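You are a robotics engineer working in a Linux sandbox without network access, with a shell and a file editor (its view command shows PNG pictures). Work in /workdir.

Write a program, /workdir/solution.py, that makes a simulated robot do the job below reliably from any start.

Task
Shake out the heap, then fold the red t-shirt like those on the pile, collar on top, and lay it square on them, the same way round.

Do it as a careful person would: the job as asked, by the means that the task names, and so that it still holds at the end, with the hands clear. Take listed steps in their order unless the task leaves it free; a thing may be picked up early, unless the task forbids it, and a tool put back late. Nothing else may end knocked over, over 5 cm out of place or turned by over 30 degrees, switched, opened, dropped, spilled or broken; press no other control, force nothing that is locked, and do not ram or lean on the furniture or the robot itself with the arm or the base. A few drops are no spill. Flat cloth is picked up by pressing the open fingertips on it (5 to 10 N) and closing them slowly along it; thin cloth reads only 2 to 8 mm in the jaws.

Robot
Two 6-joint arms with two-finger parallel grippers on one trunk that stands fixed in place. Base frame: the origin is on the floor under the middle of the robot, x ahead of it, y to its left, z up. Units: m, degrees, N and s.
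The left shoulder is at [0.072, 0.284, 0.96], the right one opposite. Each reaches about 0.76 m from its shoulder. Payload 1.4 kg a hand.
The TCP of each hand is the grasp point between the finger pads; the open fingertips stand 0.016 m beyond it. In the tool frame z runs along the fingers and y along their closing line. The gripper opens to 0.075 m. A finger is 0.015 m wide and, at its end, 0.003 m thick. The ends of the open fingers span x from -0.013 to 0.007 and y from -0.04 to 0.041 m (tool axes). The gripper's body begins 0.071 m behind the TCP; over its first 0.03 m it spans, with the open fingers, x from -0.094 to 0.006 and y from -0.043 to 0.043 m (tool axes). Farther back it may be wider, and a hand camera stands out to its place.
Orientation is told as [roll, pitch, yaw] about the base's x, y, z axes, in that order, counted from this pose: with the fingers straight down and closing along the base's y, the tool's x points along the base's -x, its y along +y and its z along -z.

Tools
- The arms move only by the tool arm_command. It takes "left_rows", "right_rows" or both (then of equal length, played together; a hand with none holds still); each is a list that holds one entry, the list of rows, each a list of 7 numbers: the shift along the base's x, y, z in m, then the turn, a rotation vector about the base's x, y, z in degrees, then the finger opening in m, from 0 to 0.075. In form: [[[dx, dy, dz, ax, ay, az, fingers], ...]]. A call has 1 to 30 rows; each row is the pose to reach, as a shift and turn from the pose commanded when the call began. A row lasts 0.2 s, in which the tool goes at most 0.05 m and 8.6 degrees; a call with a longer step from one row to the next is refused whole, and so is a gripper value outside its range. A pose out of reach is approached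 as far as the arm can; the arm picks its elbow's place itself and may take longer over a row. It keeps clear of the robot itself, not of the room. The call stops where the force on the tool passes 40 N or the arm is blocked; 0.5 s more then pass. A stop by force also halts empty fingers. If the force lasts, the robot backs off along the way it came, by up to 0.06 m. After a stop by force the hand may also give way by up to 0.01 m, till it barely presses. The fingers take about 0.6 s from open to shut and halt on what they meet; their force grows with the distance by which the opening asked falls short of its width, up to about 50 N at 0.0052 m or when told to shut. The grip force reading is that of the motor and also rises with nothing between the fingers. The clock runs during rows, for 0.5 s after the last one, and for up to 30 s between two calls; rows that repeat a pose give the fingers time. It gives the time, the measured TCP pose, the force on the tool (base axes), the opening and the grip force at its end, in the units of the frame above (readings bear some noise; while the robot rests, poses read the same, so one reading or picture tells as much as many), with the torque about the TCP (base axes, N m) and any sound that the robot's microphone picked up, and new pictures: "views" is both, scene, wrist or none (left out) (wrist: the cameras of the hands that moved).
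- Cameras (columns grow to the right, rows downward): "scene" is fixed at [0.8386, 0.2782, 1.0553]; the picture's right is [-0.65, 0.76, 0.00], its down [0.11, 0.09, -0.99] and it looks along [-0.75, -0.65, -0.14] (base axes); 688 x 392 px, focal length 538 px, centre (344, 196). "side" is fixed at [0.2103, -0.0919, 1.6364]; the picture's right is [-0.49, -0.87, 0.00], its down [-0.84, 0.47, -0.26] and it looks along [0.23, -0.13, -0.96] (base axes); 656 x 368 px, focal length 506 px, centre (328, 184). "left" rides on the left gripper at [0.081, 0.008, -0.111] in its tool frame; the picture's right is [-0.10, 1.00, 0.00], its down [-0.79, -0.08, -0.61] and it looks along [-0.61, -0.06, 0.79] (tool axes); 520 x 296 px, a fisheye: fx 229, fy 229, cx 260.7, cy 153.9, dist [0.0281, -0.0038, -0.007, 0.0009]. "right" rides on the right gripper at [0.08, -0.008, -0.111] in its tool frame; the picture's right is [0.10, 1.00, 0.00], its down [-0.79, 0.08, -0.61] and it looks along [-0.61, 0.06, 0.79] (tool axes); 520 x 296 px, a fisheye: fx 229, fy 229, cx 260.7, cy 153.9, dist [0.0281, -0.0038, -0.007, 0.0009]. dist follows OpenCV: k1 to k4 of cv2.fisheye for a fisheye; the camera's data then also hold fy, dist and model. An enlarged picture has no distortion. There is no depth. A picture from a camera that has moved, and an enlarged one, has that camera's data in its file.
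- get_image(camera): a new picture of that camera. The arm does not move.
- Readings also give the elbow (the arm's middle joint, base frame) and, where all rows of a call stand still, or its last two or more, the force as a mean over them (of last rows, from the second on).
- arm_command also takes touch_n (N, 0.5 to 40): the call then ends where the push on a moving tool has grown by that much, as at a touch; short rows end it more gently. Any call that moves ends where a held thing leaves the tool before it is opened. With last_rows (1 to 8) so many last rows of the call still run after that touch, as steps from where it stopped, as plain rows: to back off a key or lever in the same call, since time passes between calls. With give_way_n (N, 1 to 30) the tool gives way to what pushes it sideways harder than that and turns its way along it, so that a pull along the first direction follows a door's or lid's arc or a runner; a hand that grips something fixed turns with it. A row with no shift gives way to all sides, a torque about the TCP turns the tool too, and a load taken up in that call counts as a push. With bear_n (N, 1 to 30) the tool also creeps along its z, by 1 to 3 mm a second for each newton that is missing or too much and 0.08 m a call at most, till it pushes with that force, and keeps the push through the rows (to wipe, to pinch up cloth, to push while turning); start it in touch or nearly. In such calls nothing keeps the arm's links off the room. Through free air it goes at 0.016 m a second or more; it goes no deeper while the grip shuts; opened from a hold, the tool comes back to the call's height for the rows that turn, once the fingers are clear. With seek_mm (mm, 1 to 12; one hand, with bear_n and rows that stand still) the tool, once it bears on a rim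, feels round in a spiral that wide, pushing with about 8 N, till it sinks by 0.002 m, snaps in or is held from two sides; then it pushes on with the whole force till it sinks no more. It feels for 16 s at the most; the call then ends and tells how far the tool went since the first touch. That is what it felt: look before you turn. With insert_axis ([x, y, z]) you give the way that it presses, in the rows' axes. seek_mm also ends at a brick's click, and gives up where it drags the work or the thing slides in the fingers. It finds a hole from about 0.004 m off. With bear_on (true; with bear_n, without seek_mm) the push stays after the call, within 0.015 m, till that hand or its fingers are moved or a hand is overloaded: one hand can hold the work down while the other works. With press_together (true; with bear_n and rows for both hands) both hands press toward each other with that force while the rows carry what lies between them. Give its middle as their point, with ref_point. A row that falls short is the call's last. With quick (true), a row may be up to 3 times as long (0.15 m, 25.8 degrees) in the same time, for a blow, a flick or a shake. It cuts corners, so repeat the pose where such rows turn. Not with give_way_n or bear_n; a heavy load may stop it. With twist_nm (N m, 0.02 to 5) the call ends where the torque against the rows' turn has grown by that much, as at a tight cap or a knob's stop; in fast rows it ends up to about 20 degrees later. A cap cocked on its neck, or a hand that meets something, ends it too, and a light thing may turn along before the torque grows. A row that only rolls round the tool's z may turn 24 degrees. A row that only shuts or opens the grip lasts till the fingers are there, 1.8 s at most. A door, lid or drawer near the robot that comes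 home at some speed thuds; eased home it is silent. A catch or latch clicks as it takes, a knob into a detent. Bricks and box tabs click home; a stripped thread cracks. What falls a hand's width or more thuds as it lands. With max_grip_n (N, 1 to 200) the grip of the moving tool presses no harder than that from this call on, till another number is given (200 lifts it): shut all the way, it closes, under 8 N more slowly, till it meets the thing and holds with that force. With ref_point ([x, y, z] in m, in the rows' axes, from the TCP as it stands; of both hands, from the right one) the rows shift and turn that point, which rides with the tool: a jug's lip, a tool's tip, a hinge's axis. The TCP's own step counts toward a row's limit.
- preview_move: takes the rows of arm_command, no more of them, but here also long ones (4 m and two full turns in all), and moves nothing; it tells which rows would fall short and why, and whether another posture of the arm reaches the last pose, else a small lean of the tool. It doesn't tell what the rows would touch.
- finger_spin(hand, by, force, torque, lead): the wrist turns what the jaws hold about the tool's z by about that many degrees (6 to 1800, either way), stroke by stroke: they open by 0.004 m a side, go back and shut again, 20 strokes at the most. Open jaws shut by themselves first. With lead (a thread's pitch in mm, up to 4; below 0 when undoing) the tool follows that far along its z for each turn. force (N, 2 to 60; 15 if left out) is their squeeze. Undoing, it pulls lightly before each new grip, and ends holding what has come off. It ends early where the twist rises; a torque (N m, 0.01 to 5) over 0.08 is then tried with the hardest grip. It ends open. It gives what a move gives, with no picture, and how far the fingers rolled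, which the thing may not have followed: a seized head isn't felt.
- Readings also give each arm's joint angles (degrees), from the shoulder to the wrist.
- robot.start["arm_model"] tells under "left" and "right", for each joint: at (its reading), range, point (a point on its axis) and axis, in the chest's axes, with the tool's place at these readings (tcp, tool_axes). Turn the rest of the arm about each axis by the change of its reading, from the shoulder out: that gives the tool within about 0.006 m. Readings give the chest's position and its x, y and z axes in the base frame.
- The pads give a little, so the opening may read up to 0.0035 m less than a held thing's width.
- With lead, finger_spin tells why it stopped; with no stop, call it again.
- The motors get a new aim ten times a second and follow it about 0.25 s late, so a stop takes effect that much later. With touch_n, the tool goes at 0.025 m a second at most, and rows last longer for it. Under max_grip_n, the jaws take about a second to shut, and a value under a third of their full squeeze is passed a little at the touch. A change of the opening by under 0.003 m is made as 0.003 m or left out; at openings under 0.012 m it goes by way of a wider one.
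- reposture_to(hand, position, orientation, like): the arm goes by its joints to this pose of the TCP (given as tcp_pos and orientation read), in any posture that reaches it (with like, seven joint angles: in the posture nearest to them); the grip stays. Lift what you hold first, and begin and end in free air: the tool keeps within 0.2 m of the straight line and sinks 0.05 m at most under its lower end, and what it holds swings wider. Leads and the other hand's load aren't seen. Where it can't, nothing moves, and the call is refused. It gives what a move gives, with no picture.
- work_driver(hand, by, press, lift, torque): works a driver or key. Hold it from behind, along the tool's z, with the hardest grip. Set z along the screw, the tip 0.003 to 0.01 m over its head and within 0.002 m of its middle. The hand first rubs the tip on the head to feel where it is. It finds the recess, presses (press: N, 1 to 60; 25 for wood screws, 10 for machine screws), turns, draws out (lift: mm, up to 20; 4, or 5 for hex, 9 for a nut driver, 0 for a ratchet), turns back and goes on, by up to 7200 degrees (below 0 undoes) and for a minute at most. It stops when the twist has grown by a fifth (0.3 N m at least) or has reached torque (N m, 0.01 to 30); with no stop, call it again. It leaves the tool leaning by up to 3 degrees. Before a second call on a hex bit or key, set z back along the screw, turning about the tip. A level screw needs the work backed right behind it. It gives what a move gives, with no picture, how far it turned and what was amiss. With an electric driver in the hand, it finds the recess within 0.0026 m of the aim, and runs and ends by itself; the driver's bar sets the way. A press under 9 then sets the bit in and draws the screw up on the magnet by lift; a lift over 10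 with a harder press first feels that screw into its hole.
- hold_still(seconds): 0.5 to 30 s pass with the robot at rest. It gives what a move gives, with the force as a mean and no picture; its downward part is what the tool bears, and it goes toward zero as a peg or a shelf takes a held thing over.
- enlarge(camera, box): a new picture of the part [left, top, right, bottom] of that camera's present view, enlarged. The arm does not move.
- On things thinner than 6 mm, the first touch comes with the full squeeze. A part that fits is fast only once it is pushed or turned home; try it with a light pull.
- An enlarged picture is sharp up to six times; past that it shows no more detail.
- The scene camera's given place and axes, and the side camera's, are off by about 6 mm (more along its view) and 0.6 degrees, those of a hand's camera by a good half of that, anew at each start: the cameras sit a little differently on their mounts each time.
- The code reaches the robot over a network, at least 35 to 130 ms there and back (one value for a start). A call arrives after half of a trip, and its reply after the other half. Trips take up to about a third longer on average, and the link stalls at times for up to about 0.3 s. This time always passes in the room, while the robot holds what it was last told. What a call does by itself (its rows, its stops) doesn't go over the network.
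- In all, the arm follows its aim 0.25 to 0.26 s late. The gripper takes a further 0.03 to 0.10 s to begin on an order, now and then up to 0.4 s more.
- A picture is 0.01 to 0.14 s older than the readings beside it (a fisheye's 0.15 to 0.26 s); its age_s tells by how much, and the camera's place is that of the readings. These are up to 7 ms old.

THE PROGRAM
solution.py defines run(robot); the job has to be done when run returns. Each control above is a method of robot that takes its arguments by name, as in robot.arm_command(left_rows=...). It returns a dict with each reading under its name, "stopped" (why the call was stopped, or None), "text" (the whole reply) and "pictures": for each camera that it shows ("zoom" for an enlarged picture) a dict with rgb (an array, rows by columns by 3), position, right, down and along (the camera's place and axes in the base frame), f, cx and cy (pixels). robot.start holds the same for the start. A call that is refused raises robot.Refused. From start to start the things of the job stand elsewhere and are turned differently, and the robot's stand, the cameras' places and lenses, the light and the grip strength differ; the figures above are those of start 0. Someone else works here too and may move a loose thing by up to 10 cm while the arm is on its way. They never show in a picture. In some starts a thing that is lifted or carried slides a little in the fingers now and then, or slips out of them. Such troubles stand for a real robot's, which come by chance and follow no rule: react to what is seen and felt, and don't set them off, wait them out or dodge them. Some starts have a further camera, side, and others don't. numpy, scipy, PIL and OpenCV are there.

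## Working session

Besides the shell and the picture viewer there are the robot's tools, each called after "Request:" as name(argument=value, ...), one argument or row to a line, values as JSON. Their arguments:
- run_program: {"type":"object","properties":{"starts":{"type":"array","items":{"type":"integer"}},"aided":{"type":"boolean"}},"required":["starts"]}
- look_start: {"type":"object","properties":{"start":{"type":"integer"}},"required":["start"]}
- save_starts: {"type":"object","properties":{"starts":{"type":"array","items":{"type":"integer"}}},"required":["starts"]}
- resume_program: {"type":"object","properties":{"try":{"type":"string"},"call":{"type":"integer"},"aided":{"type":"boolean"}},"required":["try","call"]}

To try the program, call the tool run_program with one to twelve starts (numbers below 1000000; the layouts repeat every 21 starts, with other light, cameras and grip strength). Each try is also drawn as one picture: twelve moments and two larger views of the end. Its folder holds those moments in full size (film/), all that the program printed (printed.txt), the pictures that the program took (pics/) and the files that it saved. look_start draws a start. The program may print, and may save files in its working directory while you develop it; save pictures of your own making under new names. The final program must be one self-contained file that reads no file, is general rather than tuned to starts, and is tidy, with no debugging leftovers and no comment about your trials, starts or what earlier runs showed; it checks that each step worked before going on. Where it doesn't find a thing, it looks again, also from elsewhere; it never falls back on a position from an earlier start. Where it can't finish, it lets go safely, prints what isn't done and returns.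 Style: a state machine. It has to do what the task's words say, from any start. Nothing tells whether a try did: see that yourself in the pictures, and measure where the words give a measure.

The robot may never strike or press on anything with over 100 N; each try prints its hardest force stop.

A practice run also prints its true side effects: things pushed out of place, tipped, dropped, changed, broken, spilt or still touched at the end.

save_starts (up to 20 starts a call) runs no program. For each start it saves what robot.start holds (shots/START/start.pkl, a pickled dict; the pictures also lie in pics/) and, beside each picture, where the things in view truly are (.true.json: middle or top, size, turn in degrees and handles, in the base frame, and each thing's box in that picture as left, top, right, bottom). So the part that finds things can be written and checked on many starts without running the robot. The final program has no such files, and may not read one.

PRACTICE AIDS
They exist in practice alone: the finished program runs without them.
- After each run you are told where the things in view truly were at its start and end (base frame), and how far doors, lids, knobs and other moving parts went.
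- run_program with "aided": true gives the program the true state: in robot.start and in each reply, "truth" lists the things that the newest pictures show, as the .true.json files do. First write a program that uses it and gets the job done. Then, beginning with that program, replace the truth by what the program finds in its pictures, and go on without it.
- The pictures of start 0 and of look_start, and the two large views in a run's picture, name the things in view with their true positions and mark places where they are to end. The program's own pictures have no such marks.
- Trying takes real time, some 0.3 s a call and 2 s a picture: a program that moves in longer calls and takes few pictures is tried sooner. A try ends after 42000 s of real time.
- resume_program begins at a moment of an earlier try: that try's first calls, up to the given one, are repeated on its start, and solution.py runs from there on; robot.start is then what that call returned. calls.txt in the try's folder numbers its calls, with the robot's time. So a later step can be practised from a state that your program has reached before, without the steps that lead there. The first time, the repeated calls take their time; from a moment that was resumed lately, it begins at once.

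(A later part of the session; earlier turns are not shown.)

```bash
cd /workdir && ls && wc -l src/*.py && cat src/p8_job.py
```

```text
build.py
build_dev.py
calib_an.py
coll.py
ed.py
exp
fake.py
hand_masks.pkl
layouts.py
loc
log.txt
mont.py
pics
replay.py
res.py
runs
seq.py
shots
show.py
smoke.py
solution.py
src
st.py
start0
tools_tmp
top.py
tops.py
view
vs2.py
vsearch.py
   194 src/base.py
    42 src/dev.py
    91 src/e_common.py
    76 src/harness.py
   185 src/p1_geom.py
   141 src/p2_arms.py
   270 src/p3_cam.py
   114 src/p4_things.py
   189 src/p5_shirt.py
   316 src/p6_moves.py
   192 src/p7_slide.py
   402 src/p8_job.py
  1809 src/prog.py
    42 src/x33.py
  4063 total


# ----------------------------------------------------------------- the job

MIDDLE, RIGHT, FAR_RIGHT = np.array([(0.48, 0.), (0.5, -0.33), (0.52, -0.72)])
WORK_AREA = Box(0.55, 0., 0, [0.35, 0.24])
CLEAR_NECKLINE, FAINT_NECKLINE = 6.8, 3.
LEAST_HEM_LIKENESS = 0.6
MOST_VISITS = {'inspect_shirt': 24, 'fold_in_half': 12, 'fetch_pile': 12, 'return_pile': 14}
LAST_RESTART, LAST_SHAKE = 520, 800  # s on the robot's clock


class Job:
    """A state machine: each state looks, checks what was done before, takes one step and returns the next state."""

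    def __init__(self, robot):
        self.eyes = Eyes(robot)
        self.arms = Arms(robot, self.eyes.joint_errors)
        self.visits, self.troubles = Counter(), 0
        self.tray = self.tray_home = self.pile = self.pile_home = None
        self.shirt_at, self.shirt, self.parcel = RIGHT, None, None
        self.laid, self.hem_shakes, self.sleeve_shakes, self.turns, self.tucks = None, 0, 0, 0, 0
        self.pile_away, self.stacked, self.given_up = False, False, False
        self.not_done = []

    def run(self):
        state = self.find_table
        while state:
            self.visits[state.__name__] += 1
            if self.visits[state.__name__] > MOST_VISITS.get(state.__name__, 6):
                state = self.give_up(state)
                continue
            try:
                state, self.troubles = state(), 0
            except Trouble as trouble:
                print(f'{state.__name__}: {trouble}')
                self.troubles += 1
                self.free_hands()
        print('Not done: ' + '; '.join(self.not_done) if self.not_done else 'The shirt lies folded on the pile.')

    def give_up(self, state):
        """Note what is left undone and go on to what can still be put back."""
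        if state == self.finish:
            return None
        if state == self.return_tray:
            self.not_done.append('the tray is not back in its place')
            return self.finish
        if state == self.return_pile:
            self.not_done.append('the pile is not back in its place')
        else:
            self.not_done.append(f'the shirt is not folded on the pile ({state.__name__} failed)')
        self.given_up = True
        if self.pile_away and state != self.return_pile:
            return self.return_pile
        return self.return_tray if self.tray_home else self.finish

    def free_hands(self):
        """Put down whatever the hands still hold, and raise them."""
        arms = self.arms
        for _ in range(3):
            try:
                path = arms.path()
                carrying = [h for h in HANDS if arms.holds(h) and arms.aim[h][0][2] > TABLE_Z + 0.2]
                if len(carrying) == 1:
                    idle = other(carrying[0])
                    path.fingers(0.04, [idle]).to({idle: ASIDE[idle]}, by_joints=True)
                for x, z, lean in ((0.55, 1.15, 75), (0.56, 0.9, 45), (self.hem_x + 0.1, 0.78, 10)) if carrying else ():
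                    y, half_span = 0.05 * self.pile_away, 0.125 * (len(carrying) - 1)
                    path.to({h: leaning(h, [x, y + SIDE[h] * half_span, z], 0, lean) for h in carrying})
                low = [h for h in HANDS if path.at[h][0][2] < TABLE_Z + 0.2]
                draw_back(let_go(path), low).by(0.04 * UP, low).run(max_grip_n=200)
                return arms.get_in_step()
            except Trouble as trouble:
                print(f'freeing the hands: {trouble}')

    # ---- looking

    @property
    def hem_x(self):
        """How far from the robot to lay the hem."""
        return np.clip(self.eyes.corner[0] + 0.015, 0.295, 0.39)

    def look(self, point):
        goals = {'right': viewpoint(point)}
        if np.linalg.norm(self.arms.aim['left'][0] - ASIDE['left'][0]) > 0.05:
            goals['left'] = ASIDE['left']
        path = self.arms.path(*goals).to(goals, by_joints=True, opening=0.).wait(2)
        return self.eyes.survey(path.run(views='wrist'), 'right')

    def find(self, name, finder, point):
        """Look for a thing where it should be, then all along the table; returns it and the view."""
        for place in (point, point + [0, 0.12], point - [0, 0.12], MIDDLE, RIGHT, FAR_RIGHT):
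            view = self.look(place)
            thing = finder(self.eyes, view)
            if thing:
                return thing, view
        raise Trouble(f'the {name} is not to be seen')

    def find_shirt(self):
        cloth = self.find('shirt', find_cloth, self.shirt_at)[0]
        if cloth.top.in_sight(cloth.outline).mean() < 0.95 and np.linalg.norm(cloth.middle - self.shirt_at) > 0.04:
            cloth = self.find('shirt', find_cloth, cloth.middle)[0]
        self.shirt_at = cloth.middle
        return cloth

    # ---- making room

    def find_table(self):
        arms, eyes = self.arms, self.eyes
        if not eyes.calibrate(arms.reply):
            swing = 12 * self.visits['find_table']
            goals = {'left': forward('left', [swing - 30, 2, 44, 81, 60, 112]), 'right': viewpoint(MIDDLE - [0, swing / 500])}
            if not eyes.calibrate(arms.path().to(goals, by_joints=True, opening=0.).wait(2).run(views='wrist')):
                raise Trouble("the table's corner is not to be seen")
        near, left = eyes.corner
        goals = {'left': leaning('left', [near + 0.07, left - 0.08, 0.83], 0, -16), 'right': viewpoint(MIDDLE)}
        eyes.calibrate(arms.path().to(goals, by_joints=True, opening=0.).wait(2).run(views='wrist'))
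        return self.park_tray

    def park_tray(self):
        """Slide the tray out of the only place that both hands reach."""
        self.tray = self.find('tray', find_tray, self.tray.origin if self.tray else MIDDLE)[0].lengthwise(45)
        if WORK_AREA.gap(self.tray.place, self.tray.half) > 0:
            return self.inspect_shirt
        self.tray_home = self.tray_home or self.tray
        self.tray = slide_tray(self.arms, self.tray, Frame(min(self.eyes.corner[0] + 0.54, 0.79), -0.39, 0))
        return self.park_tray

    # ---- spreading the shirt out

    def inspect_shirt(self):
        """Judge how the shirt lies, and take the step that brings it nearer to lying flat on its face.

        Hanging by its hem lets the shoulders fall out, and hanging by its sleeves lets the hem fall out.
        """
        cloth = self.find_shirt()
        corners, likeness = cloth.hem()
        if likeness > LEAST_HEM_LIKENESS and self.laid in ('away', 'upright'):
            left, right = corners
            self.shirt, half = cloth.body(Frame(*(left + right) / 2, heading(left - right) - 90), HALF_WIDTH)
            length, aside = self.shirt.local(cloth.neck(self.shirt).origin)
            wide = half > HALF_WIDTH - 0.009 and not any(cloth.flaw_of_side(self.shirt, side) for side in (1, -1))
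            straight = length > LENGTH - 0.04 and abs(aside) < 0.03 and abs(self.shirt.angle) < 9 and abs(self.shirt.origin[1]) < 0.04
            if wide and straight and self.shirt.origin[0] > self.hem_x + 0.05:
                return self.draw_nearer(cloth, corners)
            if wide and straight and self.face_up(cloth):
                return self.turn_over(cloth)
            if self.hem_shakes < 1 + wide and not (wide and straight and length > LENGTH - 0.023):
                return self.shake_by_hem(cloth, corners)
            sleeves = min(cloth.extent(self.shirt, side, ARMPIT - 0.03, LENGTH) for side in (1, -1))
            if wide and straight and (sleeves > HALF_WIDTH + 0.018 or self.sleeve_shakes >= 2):
                return self.fold_left
        if self.arms.reply['t'] > LAST_SHAKE:
            return self.give_up(self.inspect_shirt)
        if self.laid and self.sleeve_shakes < 4:
            askew = self.laid == 'askew' or self.laid == 'away' and likeness < LEAST_HEM_LIKENESS
            self.sleeve_shakes += 1
            return self.shake_by_ends(cloth, cloth.sleeve_tips_askew(self.sleeve_shakes - 1) if askew else cloth.sleeve_tips())
        self.sleeve_shakes = 0
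        return self.shake_by_ends(cloth)

    def face_up(self, cloth):
        """Whether the front of the collar shows; with each turn of the shirt it has to show more clearly."""
        return neckline(self.eyes, cloth.view, cloth.neck(self.shirt), CLOTH_Z)[0] > CLEAR_NECKLINE + 0.7 * min(self.turns, 3)

    def grips(self, cloth, tips, inset, yaws, free):
        """Poses just inside these tips, the farther in the more often it has gone wrong, and clear of the trunk."""
        def pose(hand, tip, yaw):
            x, y = tip + (inset + 0.005 * min(self.troubles, 4)) * cloth.inward(tip)
            x = max(x, self.eyes.corner[0] + 0.012, BASE[hand][0] + 0.275 * abs(y - BASE[hand][1]))
            return fingertips_at(hand, (x, y, PINCH_Z), yaw, free)

        return {h: pose(h, tip, yaw) for h, tip, yaw in zip(HANDS, tips, yaws)}

    def take(self, cloth, poses, opening):
        path = self.arms.path().fingers(opening)
        path.to({h: (p + [0, SIDE[h] * 0.04, 0.12], R) for h, (p, R) in poses.items()}, by_joints=True)
        pinch(path, cloth, poses, opening, lift=0.03)
        self.shirt_at, self.laid = MIDDLE, None
        return Spread(self.arms)

    def take_hem(self, cloth, corners):
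        return self.take(cloth, self.grips(cloth, corners, 0.014, (0, 0), 25), 0.04)

    def shake_by_ends(self, cloth, *wished):
        """Take the shirt by the wished pair of tips, or else by tips that lie far apart, and shake it out."""
        inset, opening = (0.014, 0.035) if self.laid else (0.008, 0.03)
        pairs = cloth.far_ends()
        for tips in (*wished, *pairs[:max(3, len(pairs) // 10)]):
            try:
                poses = self.grips(cloth, tips, inset, [heading(tip - BASE[h][:2]) for h, tip in zip(HANDS, tips)], 30)
            except Trouble:
                continue
            if min(arms_gap(poses), arms_gap(raised(poses, 0.05))) < self.arms.least_gap:
                continue
            held = self.take(cloth, poses, opening)
            held.lift()
            held.stretch(0.28)
            held.shake()
            held.stretch(0.28)
            held.lay_away(self.hem_x)
            self.hem_shakes, self.laid = 0, 'askew' if held.half_span > 0.255 else 'away'
            return self.inspect_shirt
        return self.move_to_middle(cloth)

    def move_to_middle(self, cloth, lifted=False):
        """With one hand, lay the shirt where both reach it; from the pile it is lifted clear first."""
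        hand = 'left' if self.shirt_at[1] > 0 else 'right'
        tip = cloth.tip(heading(np.array([self.hem_x, 0]) - self.shirt_at))
        point = tip + (0.033 if lifted else 0.012) * cloth.inward(tip)
        point = at_height(point, PINCH_Z + PILE_HEIGHT * (lifted and outside(self.pile.corners(), point[None])[0] < 0.01))
        path = self.arms.path().to({other(hand): ASIDE[other(hand)]}, by_joints=True)
        pinch(path, cloth, {hand: fingertips_at(hand, point, heading(point - BASE[hand]), 60)}, lift=0.03)
        goal = np.array([self.hem_x + 0.12, -SIDE[hand] * (0.12 if lifted else 0.06)])
        for place in (self.shirt_at, goal) if lifted else ():
            path.to({hand: leaning(hand, at_height(place, 1.2), heading(place - BASE[hand][:2]), 45)})
        path.to({hand: leaning(hand, at_height(goal, 0.83 if lifted else 0.79), SIDE[hand] * -40)}, step=0.035)
        draw_back(let_go(path, [hand]), [hand]).run()
        self.shirt_at, self.laid = MIDDLE, None
        return self.inspect_shirt

    def shake_by_hem(self, cloth, corners):
        held = self.take_hem(cloth, corners)
        self.hem_shakes += 1
        held.lift()
        held.stretch(HALF_WIDTH - 0.01)
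        if self.hem_shakes > 1:
            held.shake()
        held.fling(self.hem_x)
        self.laid = 'upright'
        return self.inspect_shirt

    def draw_nearer(self, cloth, corners):
        self.take_hem(cloth, corners).draw_to(self.hem_x)
        self.laid = 'upright'
        return self.inspect_shirt

    def turn_over(self, cloth):
        Side(self.arms, cloth, self.shirt, 'left').turn_over(self.hem_x)
        self.laid, self.hem_shakes, self.sleeve_shakes, self.turns = 'turned', 0, 0, self.turns + 1
        return self.inspect_shirt

    # ---- folding

    def start_over(self, flaw, laid=None):
        print(f'starting over: {flaw}')
        self.laid, self.hem_shakes, self.tucks, self.stacked = laid, 0, 0, False
        return self.return_pile if self.pile_away else self.inspect_shirt

    def fold_left(self):
        return self.fold('left', self.fold_right)

    def fold_right(self):
        return self.fold('right', self.fold_in_half)

    def fold(self, hand, then):
        cloth, side = self.find_shirt(), SIDE[hand]
        shirt = self.shirt = cloth.follow(self.shirt, side)
        flaw = cloth.flaw_of_side(shirt, side)
        if flaw:
            return self.start_over(flaw, 'upright')
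        Side(self.arms, cloth, shirt, hand).fold()
        return then

    def fold_in_half(self):
        cloth = self.find_shirt()
        strip = cloth.headed_for_neck(Frame(*cloth.body(self.shirt, FOLD_LINE)[0].origin, self.shirt.angle))
        for hand in HANDS:
            bulge = cloth.bulge(strip, SIDE[hand])
            if bulge is not None and self.tucks < 3:
                self.tucks += 1
                tuck_in(self.arms, cloth, strip, hand, bulge)
                return self.fold_in_half
        flaw = cloth.flaw_of_fold(strip, 1) or cloth.flaw_of_fold(strip, -1)
        if flaw:
            return self.start_over(flaw, 'upright')
        fold_hem_to_collar(self.arms, cloth, strip, self.eyes.corner[0])
        self.shirt_at = np.array([0.55, strip.origin[1]])
        return self.turn_round

    def find_parcel(self, angle, z=TABLE_Z):
        """The folded shirt, headed for its collar, which lies roughly this way (None if it has come undone), and its cloth."""
        cloth = Cloth(self.eyes, self.find_shirt().view, z + 0.7 * SHIRT_HEIGHT)
        parcel = find_parcel(cloth.top)
        parcel = parcel and parcel.turned_to(angle)
        folded = parcel and (abs(2 * parcel.half - PARCEL_SIZE) < 0.04).all()
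        return parcel if folded else None, cloth

    def turn_round(self):
        """Turn the folded shirt so that, flipped onto the pile, it has its collar where the pile's are."""
        parcel, cloth = self.find_parcel(0)
        if not parcel:
            return self.start_over('the folded shirt is not square')
        swing_round(self.arms, cloth, parcel, max(0.275, self.eyes.corner[0] - 0.03))
        self.shirt_at = MIDDLE
        return self.check_turn

    def check_turn(self):
        self.parcel = self.find_parcel(180)[0]
        if not self.parcel or abs(wrap(self.parcel.angle - 180)) > 25:
            return self.start_over('the folded shirt did not turn as a whole')
        return self.fetch_pile

    # ---- stacking

    def slide_pile(self, goal, tolerance, holds_for, move, obstacles):
        """Slide the pile one arc further; returns False once it is at the goal, or can't come nearer."""
        def room(places):
            gaps = [box.gap(places, self.pile.half) for box in obstacles if box]
            return np.min(gaps + [places[..., 0] - self.eyes.corner[0] - 0.02], axis=0)

        def allowed(places):
            return room(places) > min(room(self.pile.place) - 0.005, 0.03)

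        plan = plan_slide(self.pile, goal, np.array(tolerance), holds_for, allowed)
        if plan:
            self.pile_away = True
            move(self.arms, plan[0], self.pile.place, plan[1])
            self.pile = Box(*plan[1], self.pile.half)
        return bool(plan)

    def fetch_pile(self):
        pile, view = self.find('pile', find_pile, self.pile.origin if self.pile else FAR_RIGHT)
        if not self.pile_away:
            pile = pile.lengthwise(0)
            ends = [neckline(self.eyes, view, pile.moved([sign * pile.half[0], 0], 90 - 90 * sign), PILE_TOP)[0] for sign in (1, -1)]
            self.pile = self.pile_home = pile.turned_to(pile.angle + (180 if ends[1] > max(2 * ends[0], CLEAR_NECKLINE + 1) else 0))
        self.pile = Box(*pile.lengthwise(self.pile.angle).place, self.pile_home.half)
        beside = self.parcel.corners()[:, 1].min() - self.pile.half[1] - 0.04
        goal = np.array([max(0.415, self.eyes.corner[0] + 0.075), min(beside, -0.215), 0])
        if self.slide_pile(goal, (0.025, 0.02, 8), tow_holds, tow, [self.tray, self.parcel]):
            return self.fetch_pile
        if np.linalg.norm(self.pile.origin - goal[:2]) > 0.06:
            raise Trouble('the pile cannot be brought within reach of both hands')
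        return self.stack

    def stack(self):
        parcel, cloth = self.find_parcel(self.parcel.angle)
        if not parcel:
            return self.start_over('the folded shirt has come undone')
        lay_on_pile(self.arms, cloth, parcel, self.pile)
        self.shirt_at = self.pile.origin
        return self.check_stack

    def check_stack(self):
        parcel, cloth = self.find_parcel(self.pile.angle, PILE_TOP)
        clearness, aside = neckline(self.eyes, cloth.view, self.pile.moved([self.pile.half[0] + 0.005, 0]), cloth.top.z, 0.06)
        square = parcel and abs(self.pile.local(parcel.corners()) - self.pile.local(self.pile.corners())).max() < 0.035
        if not square or clearness < FAINT_NECKLINE or abs(aside) > 0.033:
            if self.arms.reply['t'] < LAST_RESTART:
                return self.take_off
            self.not_done.append('the shirt is not folded neatly with its collar in the middle')
        self.stacked = True
        return self.return_pile

    def take_off(self):
        """Take a badly laid shirt off the pile again."""
        cloth = self.find_shirt()
        if outside(self.pile.corners(), cloth.outline).min() > 0.01 and outside(self.pile.corners(), cloth.middle[None]) > 0:
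            return self.start_over('the shirt did not lie square on the pile')
        self.move_to_middle(Cloth(self.eyes, cloth.view, PILE_TOP), lifted=True)
        return self.take_off

    # ---- tidying up

    def return_pile(self):
        pile = self.find('pile', find_stack if self.stacked else find_pile, self.pile.origin)[0]
        self.pile = Box(*pile.turned_to(self.pile.angle).place, self.pile_home.half)
        if self.slide_pile(self.pile_home.place, (0.014, 0.014, 7), push_holds, push, [self.tray]):
            return self.return_pile
        if np.linalg.norm(self.pile.origin - self.pile_home.origin) > 0.045:
            raise Trouble('the pile cannot be pushed to its place')
        self.pile_away = False
        return self.return_tray if self.stacked or self.given_up else self.inspect_shirt

    def return_tray(self):
        """Slide the tray back; where it has stayed a little short, aim that much beyond its place."""
        home = self.tray_home
        if not home:
            return self.finish
        self.tray = self.find('tray', find_tray, self.tray.origin)[0].lengthwise(45)
        short = home.origin - self.tray.origin
        if np.linalg.norm(short) < 0.024 + 0.003 * self.visits['return_tray'] and abs(self.tray.angle - home.angle) < 14:
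            return self.finish
        beyond = Frame(*home.origin + 0.7 * short, home.angle)
        nearly_home = np.linalg.norm(short) < 0.06 and tray_grip(self.tray, beyond)
        self.tray = slide_tray(self.arms, self.tray, beyond if nearly_home else home)
        return self.return_tray

    def finish(self):
        """With both hands well clear, see that the shirt has stayed on the pile."""
        if not self.stacked:
            self.arms.path().to(ASIDE, by_joints=True, opening=0.04).run()
            return None
        stack = self.find('pile', find_stack, self.pile.origin)[0].turned_to(self.pile.angle)
        if (stack.half - self.pile.half).max() > 0.022:
            self.not_done.append('the shirt does not lie square on the pile')
        return None


def run(robot):
    Job(robot).run()
```

```bash
cd /workdir && cat src/p6_moves.py
```

```text
# ---------------------------------------------------------- handling cloth

ASIDE = {h: forward(h, [-10, 0, 55, 82, 90, 0]) for h in HANDS}
PINCH_Z = TABLE_Z + 0.002


def other(hand):
    return HANDS[1 - HANDS.index(hand)]


def viewpoint(point):
    """The right hand's pose for looking down on this point, past the fingers."""
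    outward = np.asarray(point) - BASE['right'][:2]
    past = np.interp(np.linalg.norm(outward), [0.235, 0.32, 0.55], [0, 20, 20])
    return forward('right', [min(heading(outward) + past, 62), 7, 37, 75, 105, -108])


def fingertips_at(hand, point, yaw=0., free=20., lean=0., room=4.):
    """A pose with the fingertips at the point, closing across `yaw` give or take `free`, and fairly upright."""
    options = [(abs(t - lean) + 30 * (d / max(free, 1)) ** 2, yaw + d, t)
               for d in np.arange(-free, free + 1, 5.) for t in range(-30, 47, 2)]
    for _, y, t in sorted(options):
        R = tool(y, t)
        p = np.asarray(point, float) - FINGERTIP * R[:, 2]
        if trunk_gap(p, R) > 0 and slack(hand, p, R) > room and slack(hand, p + 0.05 * UP, R) > 1:
            return p, R
    raise Trouble(f'the {hand} hand cannot reach {np.round(point, 2)}')


def nearest_to(hand, point, yaw, free, lean=0.):
    """The same, but a point that is too far away is drawn in towards the shoulder."""
    inward = unit(at_height(BASE[hand] - point, 0))
    for distance in np.arange(0.004, 0.15, 0.008):
        try:
            fingertips_at(hand, point + (distance - 0.008) * inward, yaw, free, lean, room=2)
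            return fingertips_at(hand, point + max(distance - 0.004, 0) * inward, yaw, free, lean, room=5)
        except Trouble:
            continue
    raise Trouble(f'the {hand} hand cannot reach {np.round(point, 2)}')


def crosswise(hand, point, axis, tilt, inward):
    """A pose with the fingertips at the point that closes along `axis`.

    The fingers point forward by about `tilt` and, to keep the wrists apart, towards the other hand by about `inward`.
    """
    options = [(abs(t - tilt) + 0.7 * abs(lean - inward), t, lean) for t in range(-30, 91, 3) for lean in range(0, 61, 5)]
    for _, t, lean in sorted(options):
        R = rz(axis) @ ry(-t) @ tool(-90 * SIDE[hand], lean)
        p = np.asarray(point, float) - FINGERTIP * R[:, 2]
        if slack(hand, p, R) > 4:
            return p, R
    raise Trouble(f'the {hand} hand cannot reach {np.round(point, 2)}')


def raised(poses, height):
    return {h: (p + height * UP, R) for h, (p, R) in poses.items()}


def shifted(poses, offsets):
    return {h: (p + at_height(offsets[h], 0), R) for h, (p, R) in poses.items()}


def press_and_close(path, poses, opening, lift):
    """Press the open fingertips on the cloth, close them along it and raise it a little.

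    The arm is soft, the more so the farther it reaches: how far it stays above its command tells how hard it presses.
    """
    arms, hands = path.arms, list(poses)

    def by_reach(hand, values):
        return np.interp(np.linalg.norm((poses[hand][0] - BASE[hand])[:2]), [0.3, 0.5, 0.62], values)

    path.fingers(opening, hands).to(raised(poses, 0.05), by_joints=True).to(raised(poses, 0.012), step=0.02)
    path.to({h: (p - by_reach(h, [0.006, 0.011, 0.016]) * UP, R) for h, (p, R) in poses.items()}, rows=3).by(-0.0005 * UP, hands)
    try:
        path.run()
        missing = {h: by_reach(h, [0.008, 0.017, 0.026]) + arms.deeper[h] - arms.lag(h)[2] for h in hands}
        path.each_by({h: -np.clip(missing[h], -0.006, 0.014) * UP for h in hands})
        path.by(0.002 * UP, hands, opening=0.014, rows=3).by(0.001 * UP, hands, opening=0.).by(0.003 * UP, hands, rows=3)
        path.to(raised(poses, lift), step=0.02).run()
    except Trouble as trouble:
        for h in hands:
            arms.deeper[h] -= 0.003 * (h in str(trouble) and 'force' in str(trouble))
        raise


def pinch(path, cloth, poses, opening=0.035, lift=0.015, thickness=0.):
    """Hover, look and pinch; a hand that catches too little tries again wider and, if it caught nothing, farther in.

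    Returns how far off its pose each hand saw the cloth.
    """
    arms, tips = path.arms, {h: p + FINGERTIP * R[:, 2] for h, (p, R) in poses.items()}
    reply = path.fingers(opening, list(poses)).to(raised(poses, 0.05), by_joints=True).wait(2).run(views='wrist')
    offsets = {h: np.maximum(cloth.offset(reply, h, tips[h]), [-trunk_gap(*poses[h]), -np.inf]) for h in poses}
    shifts = dict(offsets)
    for wider, least in ((0., thickness), (0.01, thickness), (0.02, 0.)):
        press_and_close(path, shifted(poses, shifts), opening + wider, lift)
        poses = {h: pose for h, pose in poses.items() if not arms.holds(h, least)}
        if not poses:
            return offsets
        for h in poses:
            shifts[h] = shifts[h] + 0.006 * (not arms.holds(h)) * cloth.inward(tips[h])
            arms.deeper[h] = min(arms.deeper[h] + 0.0015, 0.004)
        let_go(path, list(poses), opening)
    raise Trouble(f"the {' and the '.join(poses)} hand caught no cloth")


def let_go(path, hands=HANDS, opening=0.03):
    return path.by(0.001 * UP, hands, opening=opening).by(0.002 * UP, hands, rows=2)


def draw_back(path, hands=HANDS):
    return path.each_by({h: 0.02 * UP - 0.05 * path.at[h][1][:, 2] for h in hands}, step=0.03)


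class Spread:
    """The shirt, held by two pinches. Each hand keeps its turn against the line between them, so that nothing twists."""

    def __init__(self, arms):
        left, right = (arms.aim[h][0] for h in HANDS)
        self.arms, self.half_span, self.taken_at = arms, max(np.linalg.norm(left - right) / 2, 0.125), (left + right) / 2
        self.rolls = {h: wrap(heading(arms.aim[h][1][:, 1]) - heading(left - right)) for h in HANDS}

    def at(self, x, z, lean, y=0.):
        return {h: leaning(h, [x, y + SIDE[h] * self.half_span, z], 0, lean, np.clip(self.rolls[h], -100, 100)) for h in HANDS}

    def lift(self):
        self.arms.path().to(self.at(0.43, 1.04, 45, self.taken_at[1] / 2)).to(self.at(0.45, 1.27, 75)).run()

    def stretch(self, most):
        """Part the hands until the cloth holds them back."""
        while self.half_span < most:
            self.half_span = min(self.half_span + 0.02, most)
            self.arms.path().to(self.at(0.45, 1.27, 75)).run()
            held_back = (self.arms.lag('right') - self.arms.lag('left'))[1] / 2
            if held_back > 0.009:
                self.half_span -= held_back
                break

    def shake(self):
        path = self.arms.path()
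        for x, z in 3 * [(0.53, 1.21), (0.42, 1.3)]:
            path.to(self.at(x, z, 75), step=0.1495, turn=25).wait(1)
        path.to(self.at(0.45, 1.27, 75)).run(quick=True)

    def put_down(self, path):
        draw_back(let_go(path)).run()

    def lay_away(self, hem_x):
        """Let the lower edge down on the table and lay the rest out beyond it."""
        y, far_x = max(self.half_span - 0.235, 0), max(hem_x + 0.3, 0.66)
        near_x = max(far_x - 0.39, 0.3)
        path = self.arms.path().to(self.at(near_x, 1.17, 60, y)).wait(2).to(self.at(near_x, 1.09, 50, y))
        self.put_down(path.to(self.at(far_x, TABLE_Z + 0.04, 40, y), step=0.04))

    def fling(self, hem_x):
        """Swing the hanging shirt out over the table, draw it down flat towards the robot and let go."""
        path = self.arms.path()
        path.to(self.at(0.33, 1.22, 70)).run()
        for x, z, lean in ((0.42, 1.22, 70), (0.55, 1.21, 78), (0.66, 1.17, 82), (0.67, 1.15, 82), (0.67, 1.04, 74),
                           (0.63, 0.91, 54), (0.57, 0.83, 36)):
            path.to(self.at(x, z, lean), step=0.149, turn=25)
        path.run(quick=True)
        self.draw_to(hem_x)

    def draw_to(self, hem_x):
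        self.put_down(self.arms.path().to(self.at(hem_x + 0.015, TABLE_Z + 0.028, 4), step=0.035))


class Side:
    """A side of the spread shirt: the hand next to it takes the sleeve, and the other hand helps at the corner of the hem."""

    def __init__(self, arms, cloth, shirt, hand):
        helper, sign = other(hand), SIDE[hand]
        self.path, self.cloth, self.shirt, self.hand, self.helper, self.sign = arms.path(), cloth, shirt, hand, helper, sign
        self.holds = {hand: cloth.sleeve_hold(shirt, sign), helper: cloth.hem_corner(shirt, sign) + [0.022, -0.012]}
        excess = cloth.extent(shirt, -sign, ARMPIT, LENGTH) - FOLD_LINE - 0.002
        evening_out = np.clip(excess, -0.01, 0.01) if excess < 0.04 else 0.
        taken_up = np.interp(self.holds[hand][1], [0.175, 0.195], [0.037, 0.031])
        self.pivots = {hand: FOLD_LINE - evening_out + taken_up / 2, helper: FOLD_LINE + 0.013}
        self.offsets = {h: np.zeros(2) for h in HANDS}
        corner = at_height(shirt.world(self.holds[helper] * [1, sign]), PINCH_Z)
        self.upright = fingertips_at(helper, corner, shirt.angle, 20, room=8)[1]
        self.waiting = {hand: leaning(hand, [0.5, sign * 0.36, 0.92], 0, 15)}

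    def pose(self, hand, point, angle):
        """The fingertips at the point, once the side has turned by this angle; the helper leans over with the cloth."""
        if hand == self.hand:
            return nearest_to(hand, point, self.shirt.angle - self.sign * min(angle / 6, 15), 15)
        axis = self.sign * at_height(towards(self.shirt.angle), 0)
        R = from_rotvec(np.interp(angle, [0, 60, 180], [0, 42, 50]) * axis) @ self.upright
        return point - FINGERTIP * R[:, 2], R

    def at(self, hands, angle, above=0., beyond=0.):
        """Poses on the arc over the fold line."""
        def pose(hand):
            (u, v), c, s = self.holds[hand], np.cos(np.radians(angle)), np.sin(np.radians(angle))
            radius = max(v - self.pivots[hand], (v - 0.05) / 2)
            point = self.shirt.world([u, self.sign * (v - radius * (1 - c) - beyond)]) + self.offsets[hand]
            return self.pose(hand, at_height(point, PINCH_Z + above + 0.7 * radius * s), angle)

        return {h: pose(h) for h in hands}

    def take(self):
        """The helper goes first: leaning over, it makes room for the other hand."""
        self.path.fingers(0.035).to({**self.waiting, **self.at([self.helper], 0, 0.12)}, by_joints=True)
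        self.offsets.update(pinch(self.path, self.cloth, self.at([self.helper], 0), lift=0.012))
        self.path.to(self.at([self.helper], 60, 0.01))
        self.offsets.update(pinch(self.path, self.cloth, self.at([self.hand], 0), lift=0.012))
        return self.path.to(self.at(HANDS, 55, 0.01), step=0.035).to(self.at(HANDS, 90, 0.01), step=0.035)

    def fold(self):
        path = self.take().to(self.at(HANDS, 130, 0.01), step=0.035).to(self.at(HANDS, 165, 0.01), step=0.035)
        let_go(path.to(self.at(HANDS, 180, 0.014, -0.003)), opening=0.025).to(self.at(HANDS, 180, 0.024, 0.013))
        path.to({**self.at([self.hand], 180, 0.084, 0.013), **self.at([self.helper], 180, 0.06, 0.08)}, step=0.03)
        path.to({**self.waiting, **self.at([self.helper], 180, 0.12, 0.15)}, by_joints=True).run()

    def turn_over(self, hem_x):
        """Lift the shirt by this side, carry it outward and lay it down on its other face, like a page."""
        def at(corner, sleeve):
            corner = np.array([hem_x + 0.03, self.sign * corner[0], TABLE_Z + corner[1]])
            sleeve = np.array([min(0.595, corner[0] + apart - 0.04), self.sign * sleeve[0], TABLE_Z + sleeve[1]])
            return {self.helper: self.pose(self.helper, corner, 180), self.hand: leaning(self.hand, sleeve, self.sign * -15, 20)}

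        apart = self.holds[self.hand][0] - self.holds[self.helper][0]
        path = self.take().to(at((0.11, 0.2), (0.17, 0.27))).to(at((0.19, 0.33), (0.29, 0.42))).wait(2)
        for corner, sleeve in (((0.12, 0.3), (0.23, 0.36)), ((0., 0.19), (0.1, 0.22)), ((-0.14, 0.025), (-0.04, 0.043))):
            path.to(at(corner, sleeve), step=0.04)
        draw_back(let_go(path)).to(at((-0.22, 0.14), (0.1, 0.2))).run()


def tuck_in(arms, cloth, strip, hand, bulge):
    """Lay what still sticks out beside a folded side inward."""
    def at(v, above=0.):
        return {hand: nearest_to(hand, at_height(strip.world([bulge[0], SIDE[hand] * v]), PINCH_Z + above), strip.angle, 15)}

    path = arms.path(hand)
    offsets = pinch(path, cloth, at(bulge[1] - 0.014), lift=0.012)
    path.to(shifted(at(FOLD_LINE - 0.005, 0.035), offsets)).to(shifted(at(0.058, 0.025), offsets))
    draw_back(let_go(path, [hand]), [hand]).run()


def across(frame, u, z, half, tilt=0., toe=0., inward=(35, 35)):
    """Poses for both hands on the two sides of a strip, closing along it or, by the angle `toe`, towards its near corners."""
    return {h: crosswise(h, at_height(frame.world([u, SIDE[h] * half]), z), frame.angle - SIDE[h] * toe, tilt, lean)
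            for h, lean in zip(HANDS, inward)}


def fold_hem_to_collar(arms, cloth, strip, table_edge):
    """Draw the strip nearer by its hem, then turn the hem over to the collar, onto the middle of the shoulders."""
    start = max(0.013, table_edge + 0.025 - strip.origin[0])
    end, (middle, half) = 0.385 - start, cloth.span(strip, start - 0.005, start + 0.03)
    strip = strip.moved([0, middle], heading(np.array([0.34, cloth.span(strip, 0.3, 0.38)[0] - middle])))
    path = arms.path().fingers(0.045).to(across(strip, start, PINCH_Z + 0.08, half + 0.04), by_joints=True)
    offsets = pinch(path, cloth, across(strip, start, PINCH_Z, half), 0.045, thickness=0.0015)
    strip = strip.moved([min(0.225 - strip.origin[0], 0), 0])

    def at(u, z, tilt=0., wider=0.005):
        return shifted(across(strip, u, z, half + wider, tilt), offsets)

    path.to(at(start, 0.765, wider=0.), step=0.03)
    for share, z, tilt in ((0.08, 0.83, 0), (0.25, 0.89, -10), (0.5, 0.915, -20), (0.78, 0.87, -30), (0.93, 0.81, -30), (1, 0.772, -30)):
        path.to(at(start + share * (end - start), z, tilt), step=0.04)
    let_go(path).to(at(end + 0.045, 0.77, -30), step=0.02).by(0.07 * UP)
    path.each_by({h: np.array([-0.09, SIDE[h] * 0.08, 0.04]) for h in HANDS}).run()


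def swing_round(arms, cloth, parcel, near_x):
    """Pinch the right end of the fold and lead it round, so that the folded shirt trails half round with its fold taut."""
    def at(point, turn, z):
        azimuth = heading(point - BASE['right'][:2])
        for lean in range(0, 50, 2):
            R = tool(azimuth, lean, parcel.angle - 60 + turn - azimuth)
            p = at_height(point, z) - FINGERTIP * R[:, 2]
            if slack('right', p, R) > 4:
                break
        return {'right': (p, R)}

    hold, radius = parcel.world([0.017, 0.02] - parcel.half), 0.17
    path = arms.path('right')
    pinch(path, cloth, at(hold, 0, PINCH_Z + 0.006), opening=0.05, lift=0.012)
    pivot = np.array([near_x, -0.13]) - radius * towards(220)
    for turn in np.linspace(0, 177, 13):
        path.to(at(pivot + radius * towards(220 + turn), 0.96 * turn - parcel.angle, TABLE_Z + 0.02), step=0.025)
    draw_back(let_go(path.wait(1), ['right']), ['right']).run()


def lay_on_pile(arms, cloth, parcel, pile):
    """Lift the folded shirt by its open end, which keeps it shut, and lay it on the pile, the fold first and the collar up.

    The fingers close from just outside the shoulders to beyond the hem. The outer ones come down before the inner
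    ones press the cloth flat, so that they take all layers. The right hand stands upright enough to clear the pile.
    """
    (end, half), length = cloth.open_end(parcel), 2 * parcel.half[0]
    opening, hanging, inward = np.interp(length, [0.205, 0.225], [0.055, 0.07]), length - 0.025, (40, 20)
    grips = across(end, opening / 2 - 0.012, PINCH_Z + 0.003, half, 6, 15, inward)
    path = arms.path().fingers(opening).to({h: (p + [0, SIDE[h] * 0.03, 0.08], R) for h, (p, R) in grips.items()}, by_joints=True)
    offsets = pinch(path, cloth, grips, opening, lift=0.02, thickness=0.003)

    def at(frame, u, z, tilt=0., toe=0.):
        return shifted(across(frame, u, z, half + 0.006, tilt, toe, inward), offsets)

    for u, height, toe in ((0.05, 0.1, 10), (0.11, 0.2, 0), (0.1, 0.29, 0)):
        path.to(at(end, u, TABLE_Z + height, 10, toe), step=0.04)
    fold = pile.moved([-length / 2 - 0.005, 0])
    path.to(at(fold, 0, PILE_TOP + hanging + 0.055, 10), step=0.04).wait(1).run()
    path.to(at(fold, 0, PILE_TOP + hanging - 0.01, 10), step=0.02).wait(2)
    for angle in (20, 40, 60, 78, 90):
        c, s = abs(np.cos(np.radians(angle))), np.sin(np.radians(angle))
        path.to(at(fold, (hanging - 0.005) * s ** 1.35, PILE_TOP + 0.024 + (hanging - 0.034) * c ** 1.35, -5), step=0.03)
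    path.wait(2).run()
    let_go(path, opening=0.03).to(at(fold, hanging + 0.04, PILE_TOP + 0.02, -5), step=0.015)
    path.to(at(fold, hanging + 0.05, PILE_TOP + 0.11)).each_by({'left': np.array([0, 0.12, 0.04])}).run()
```

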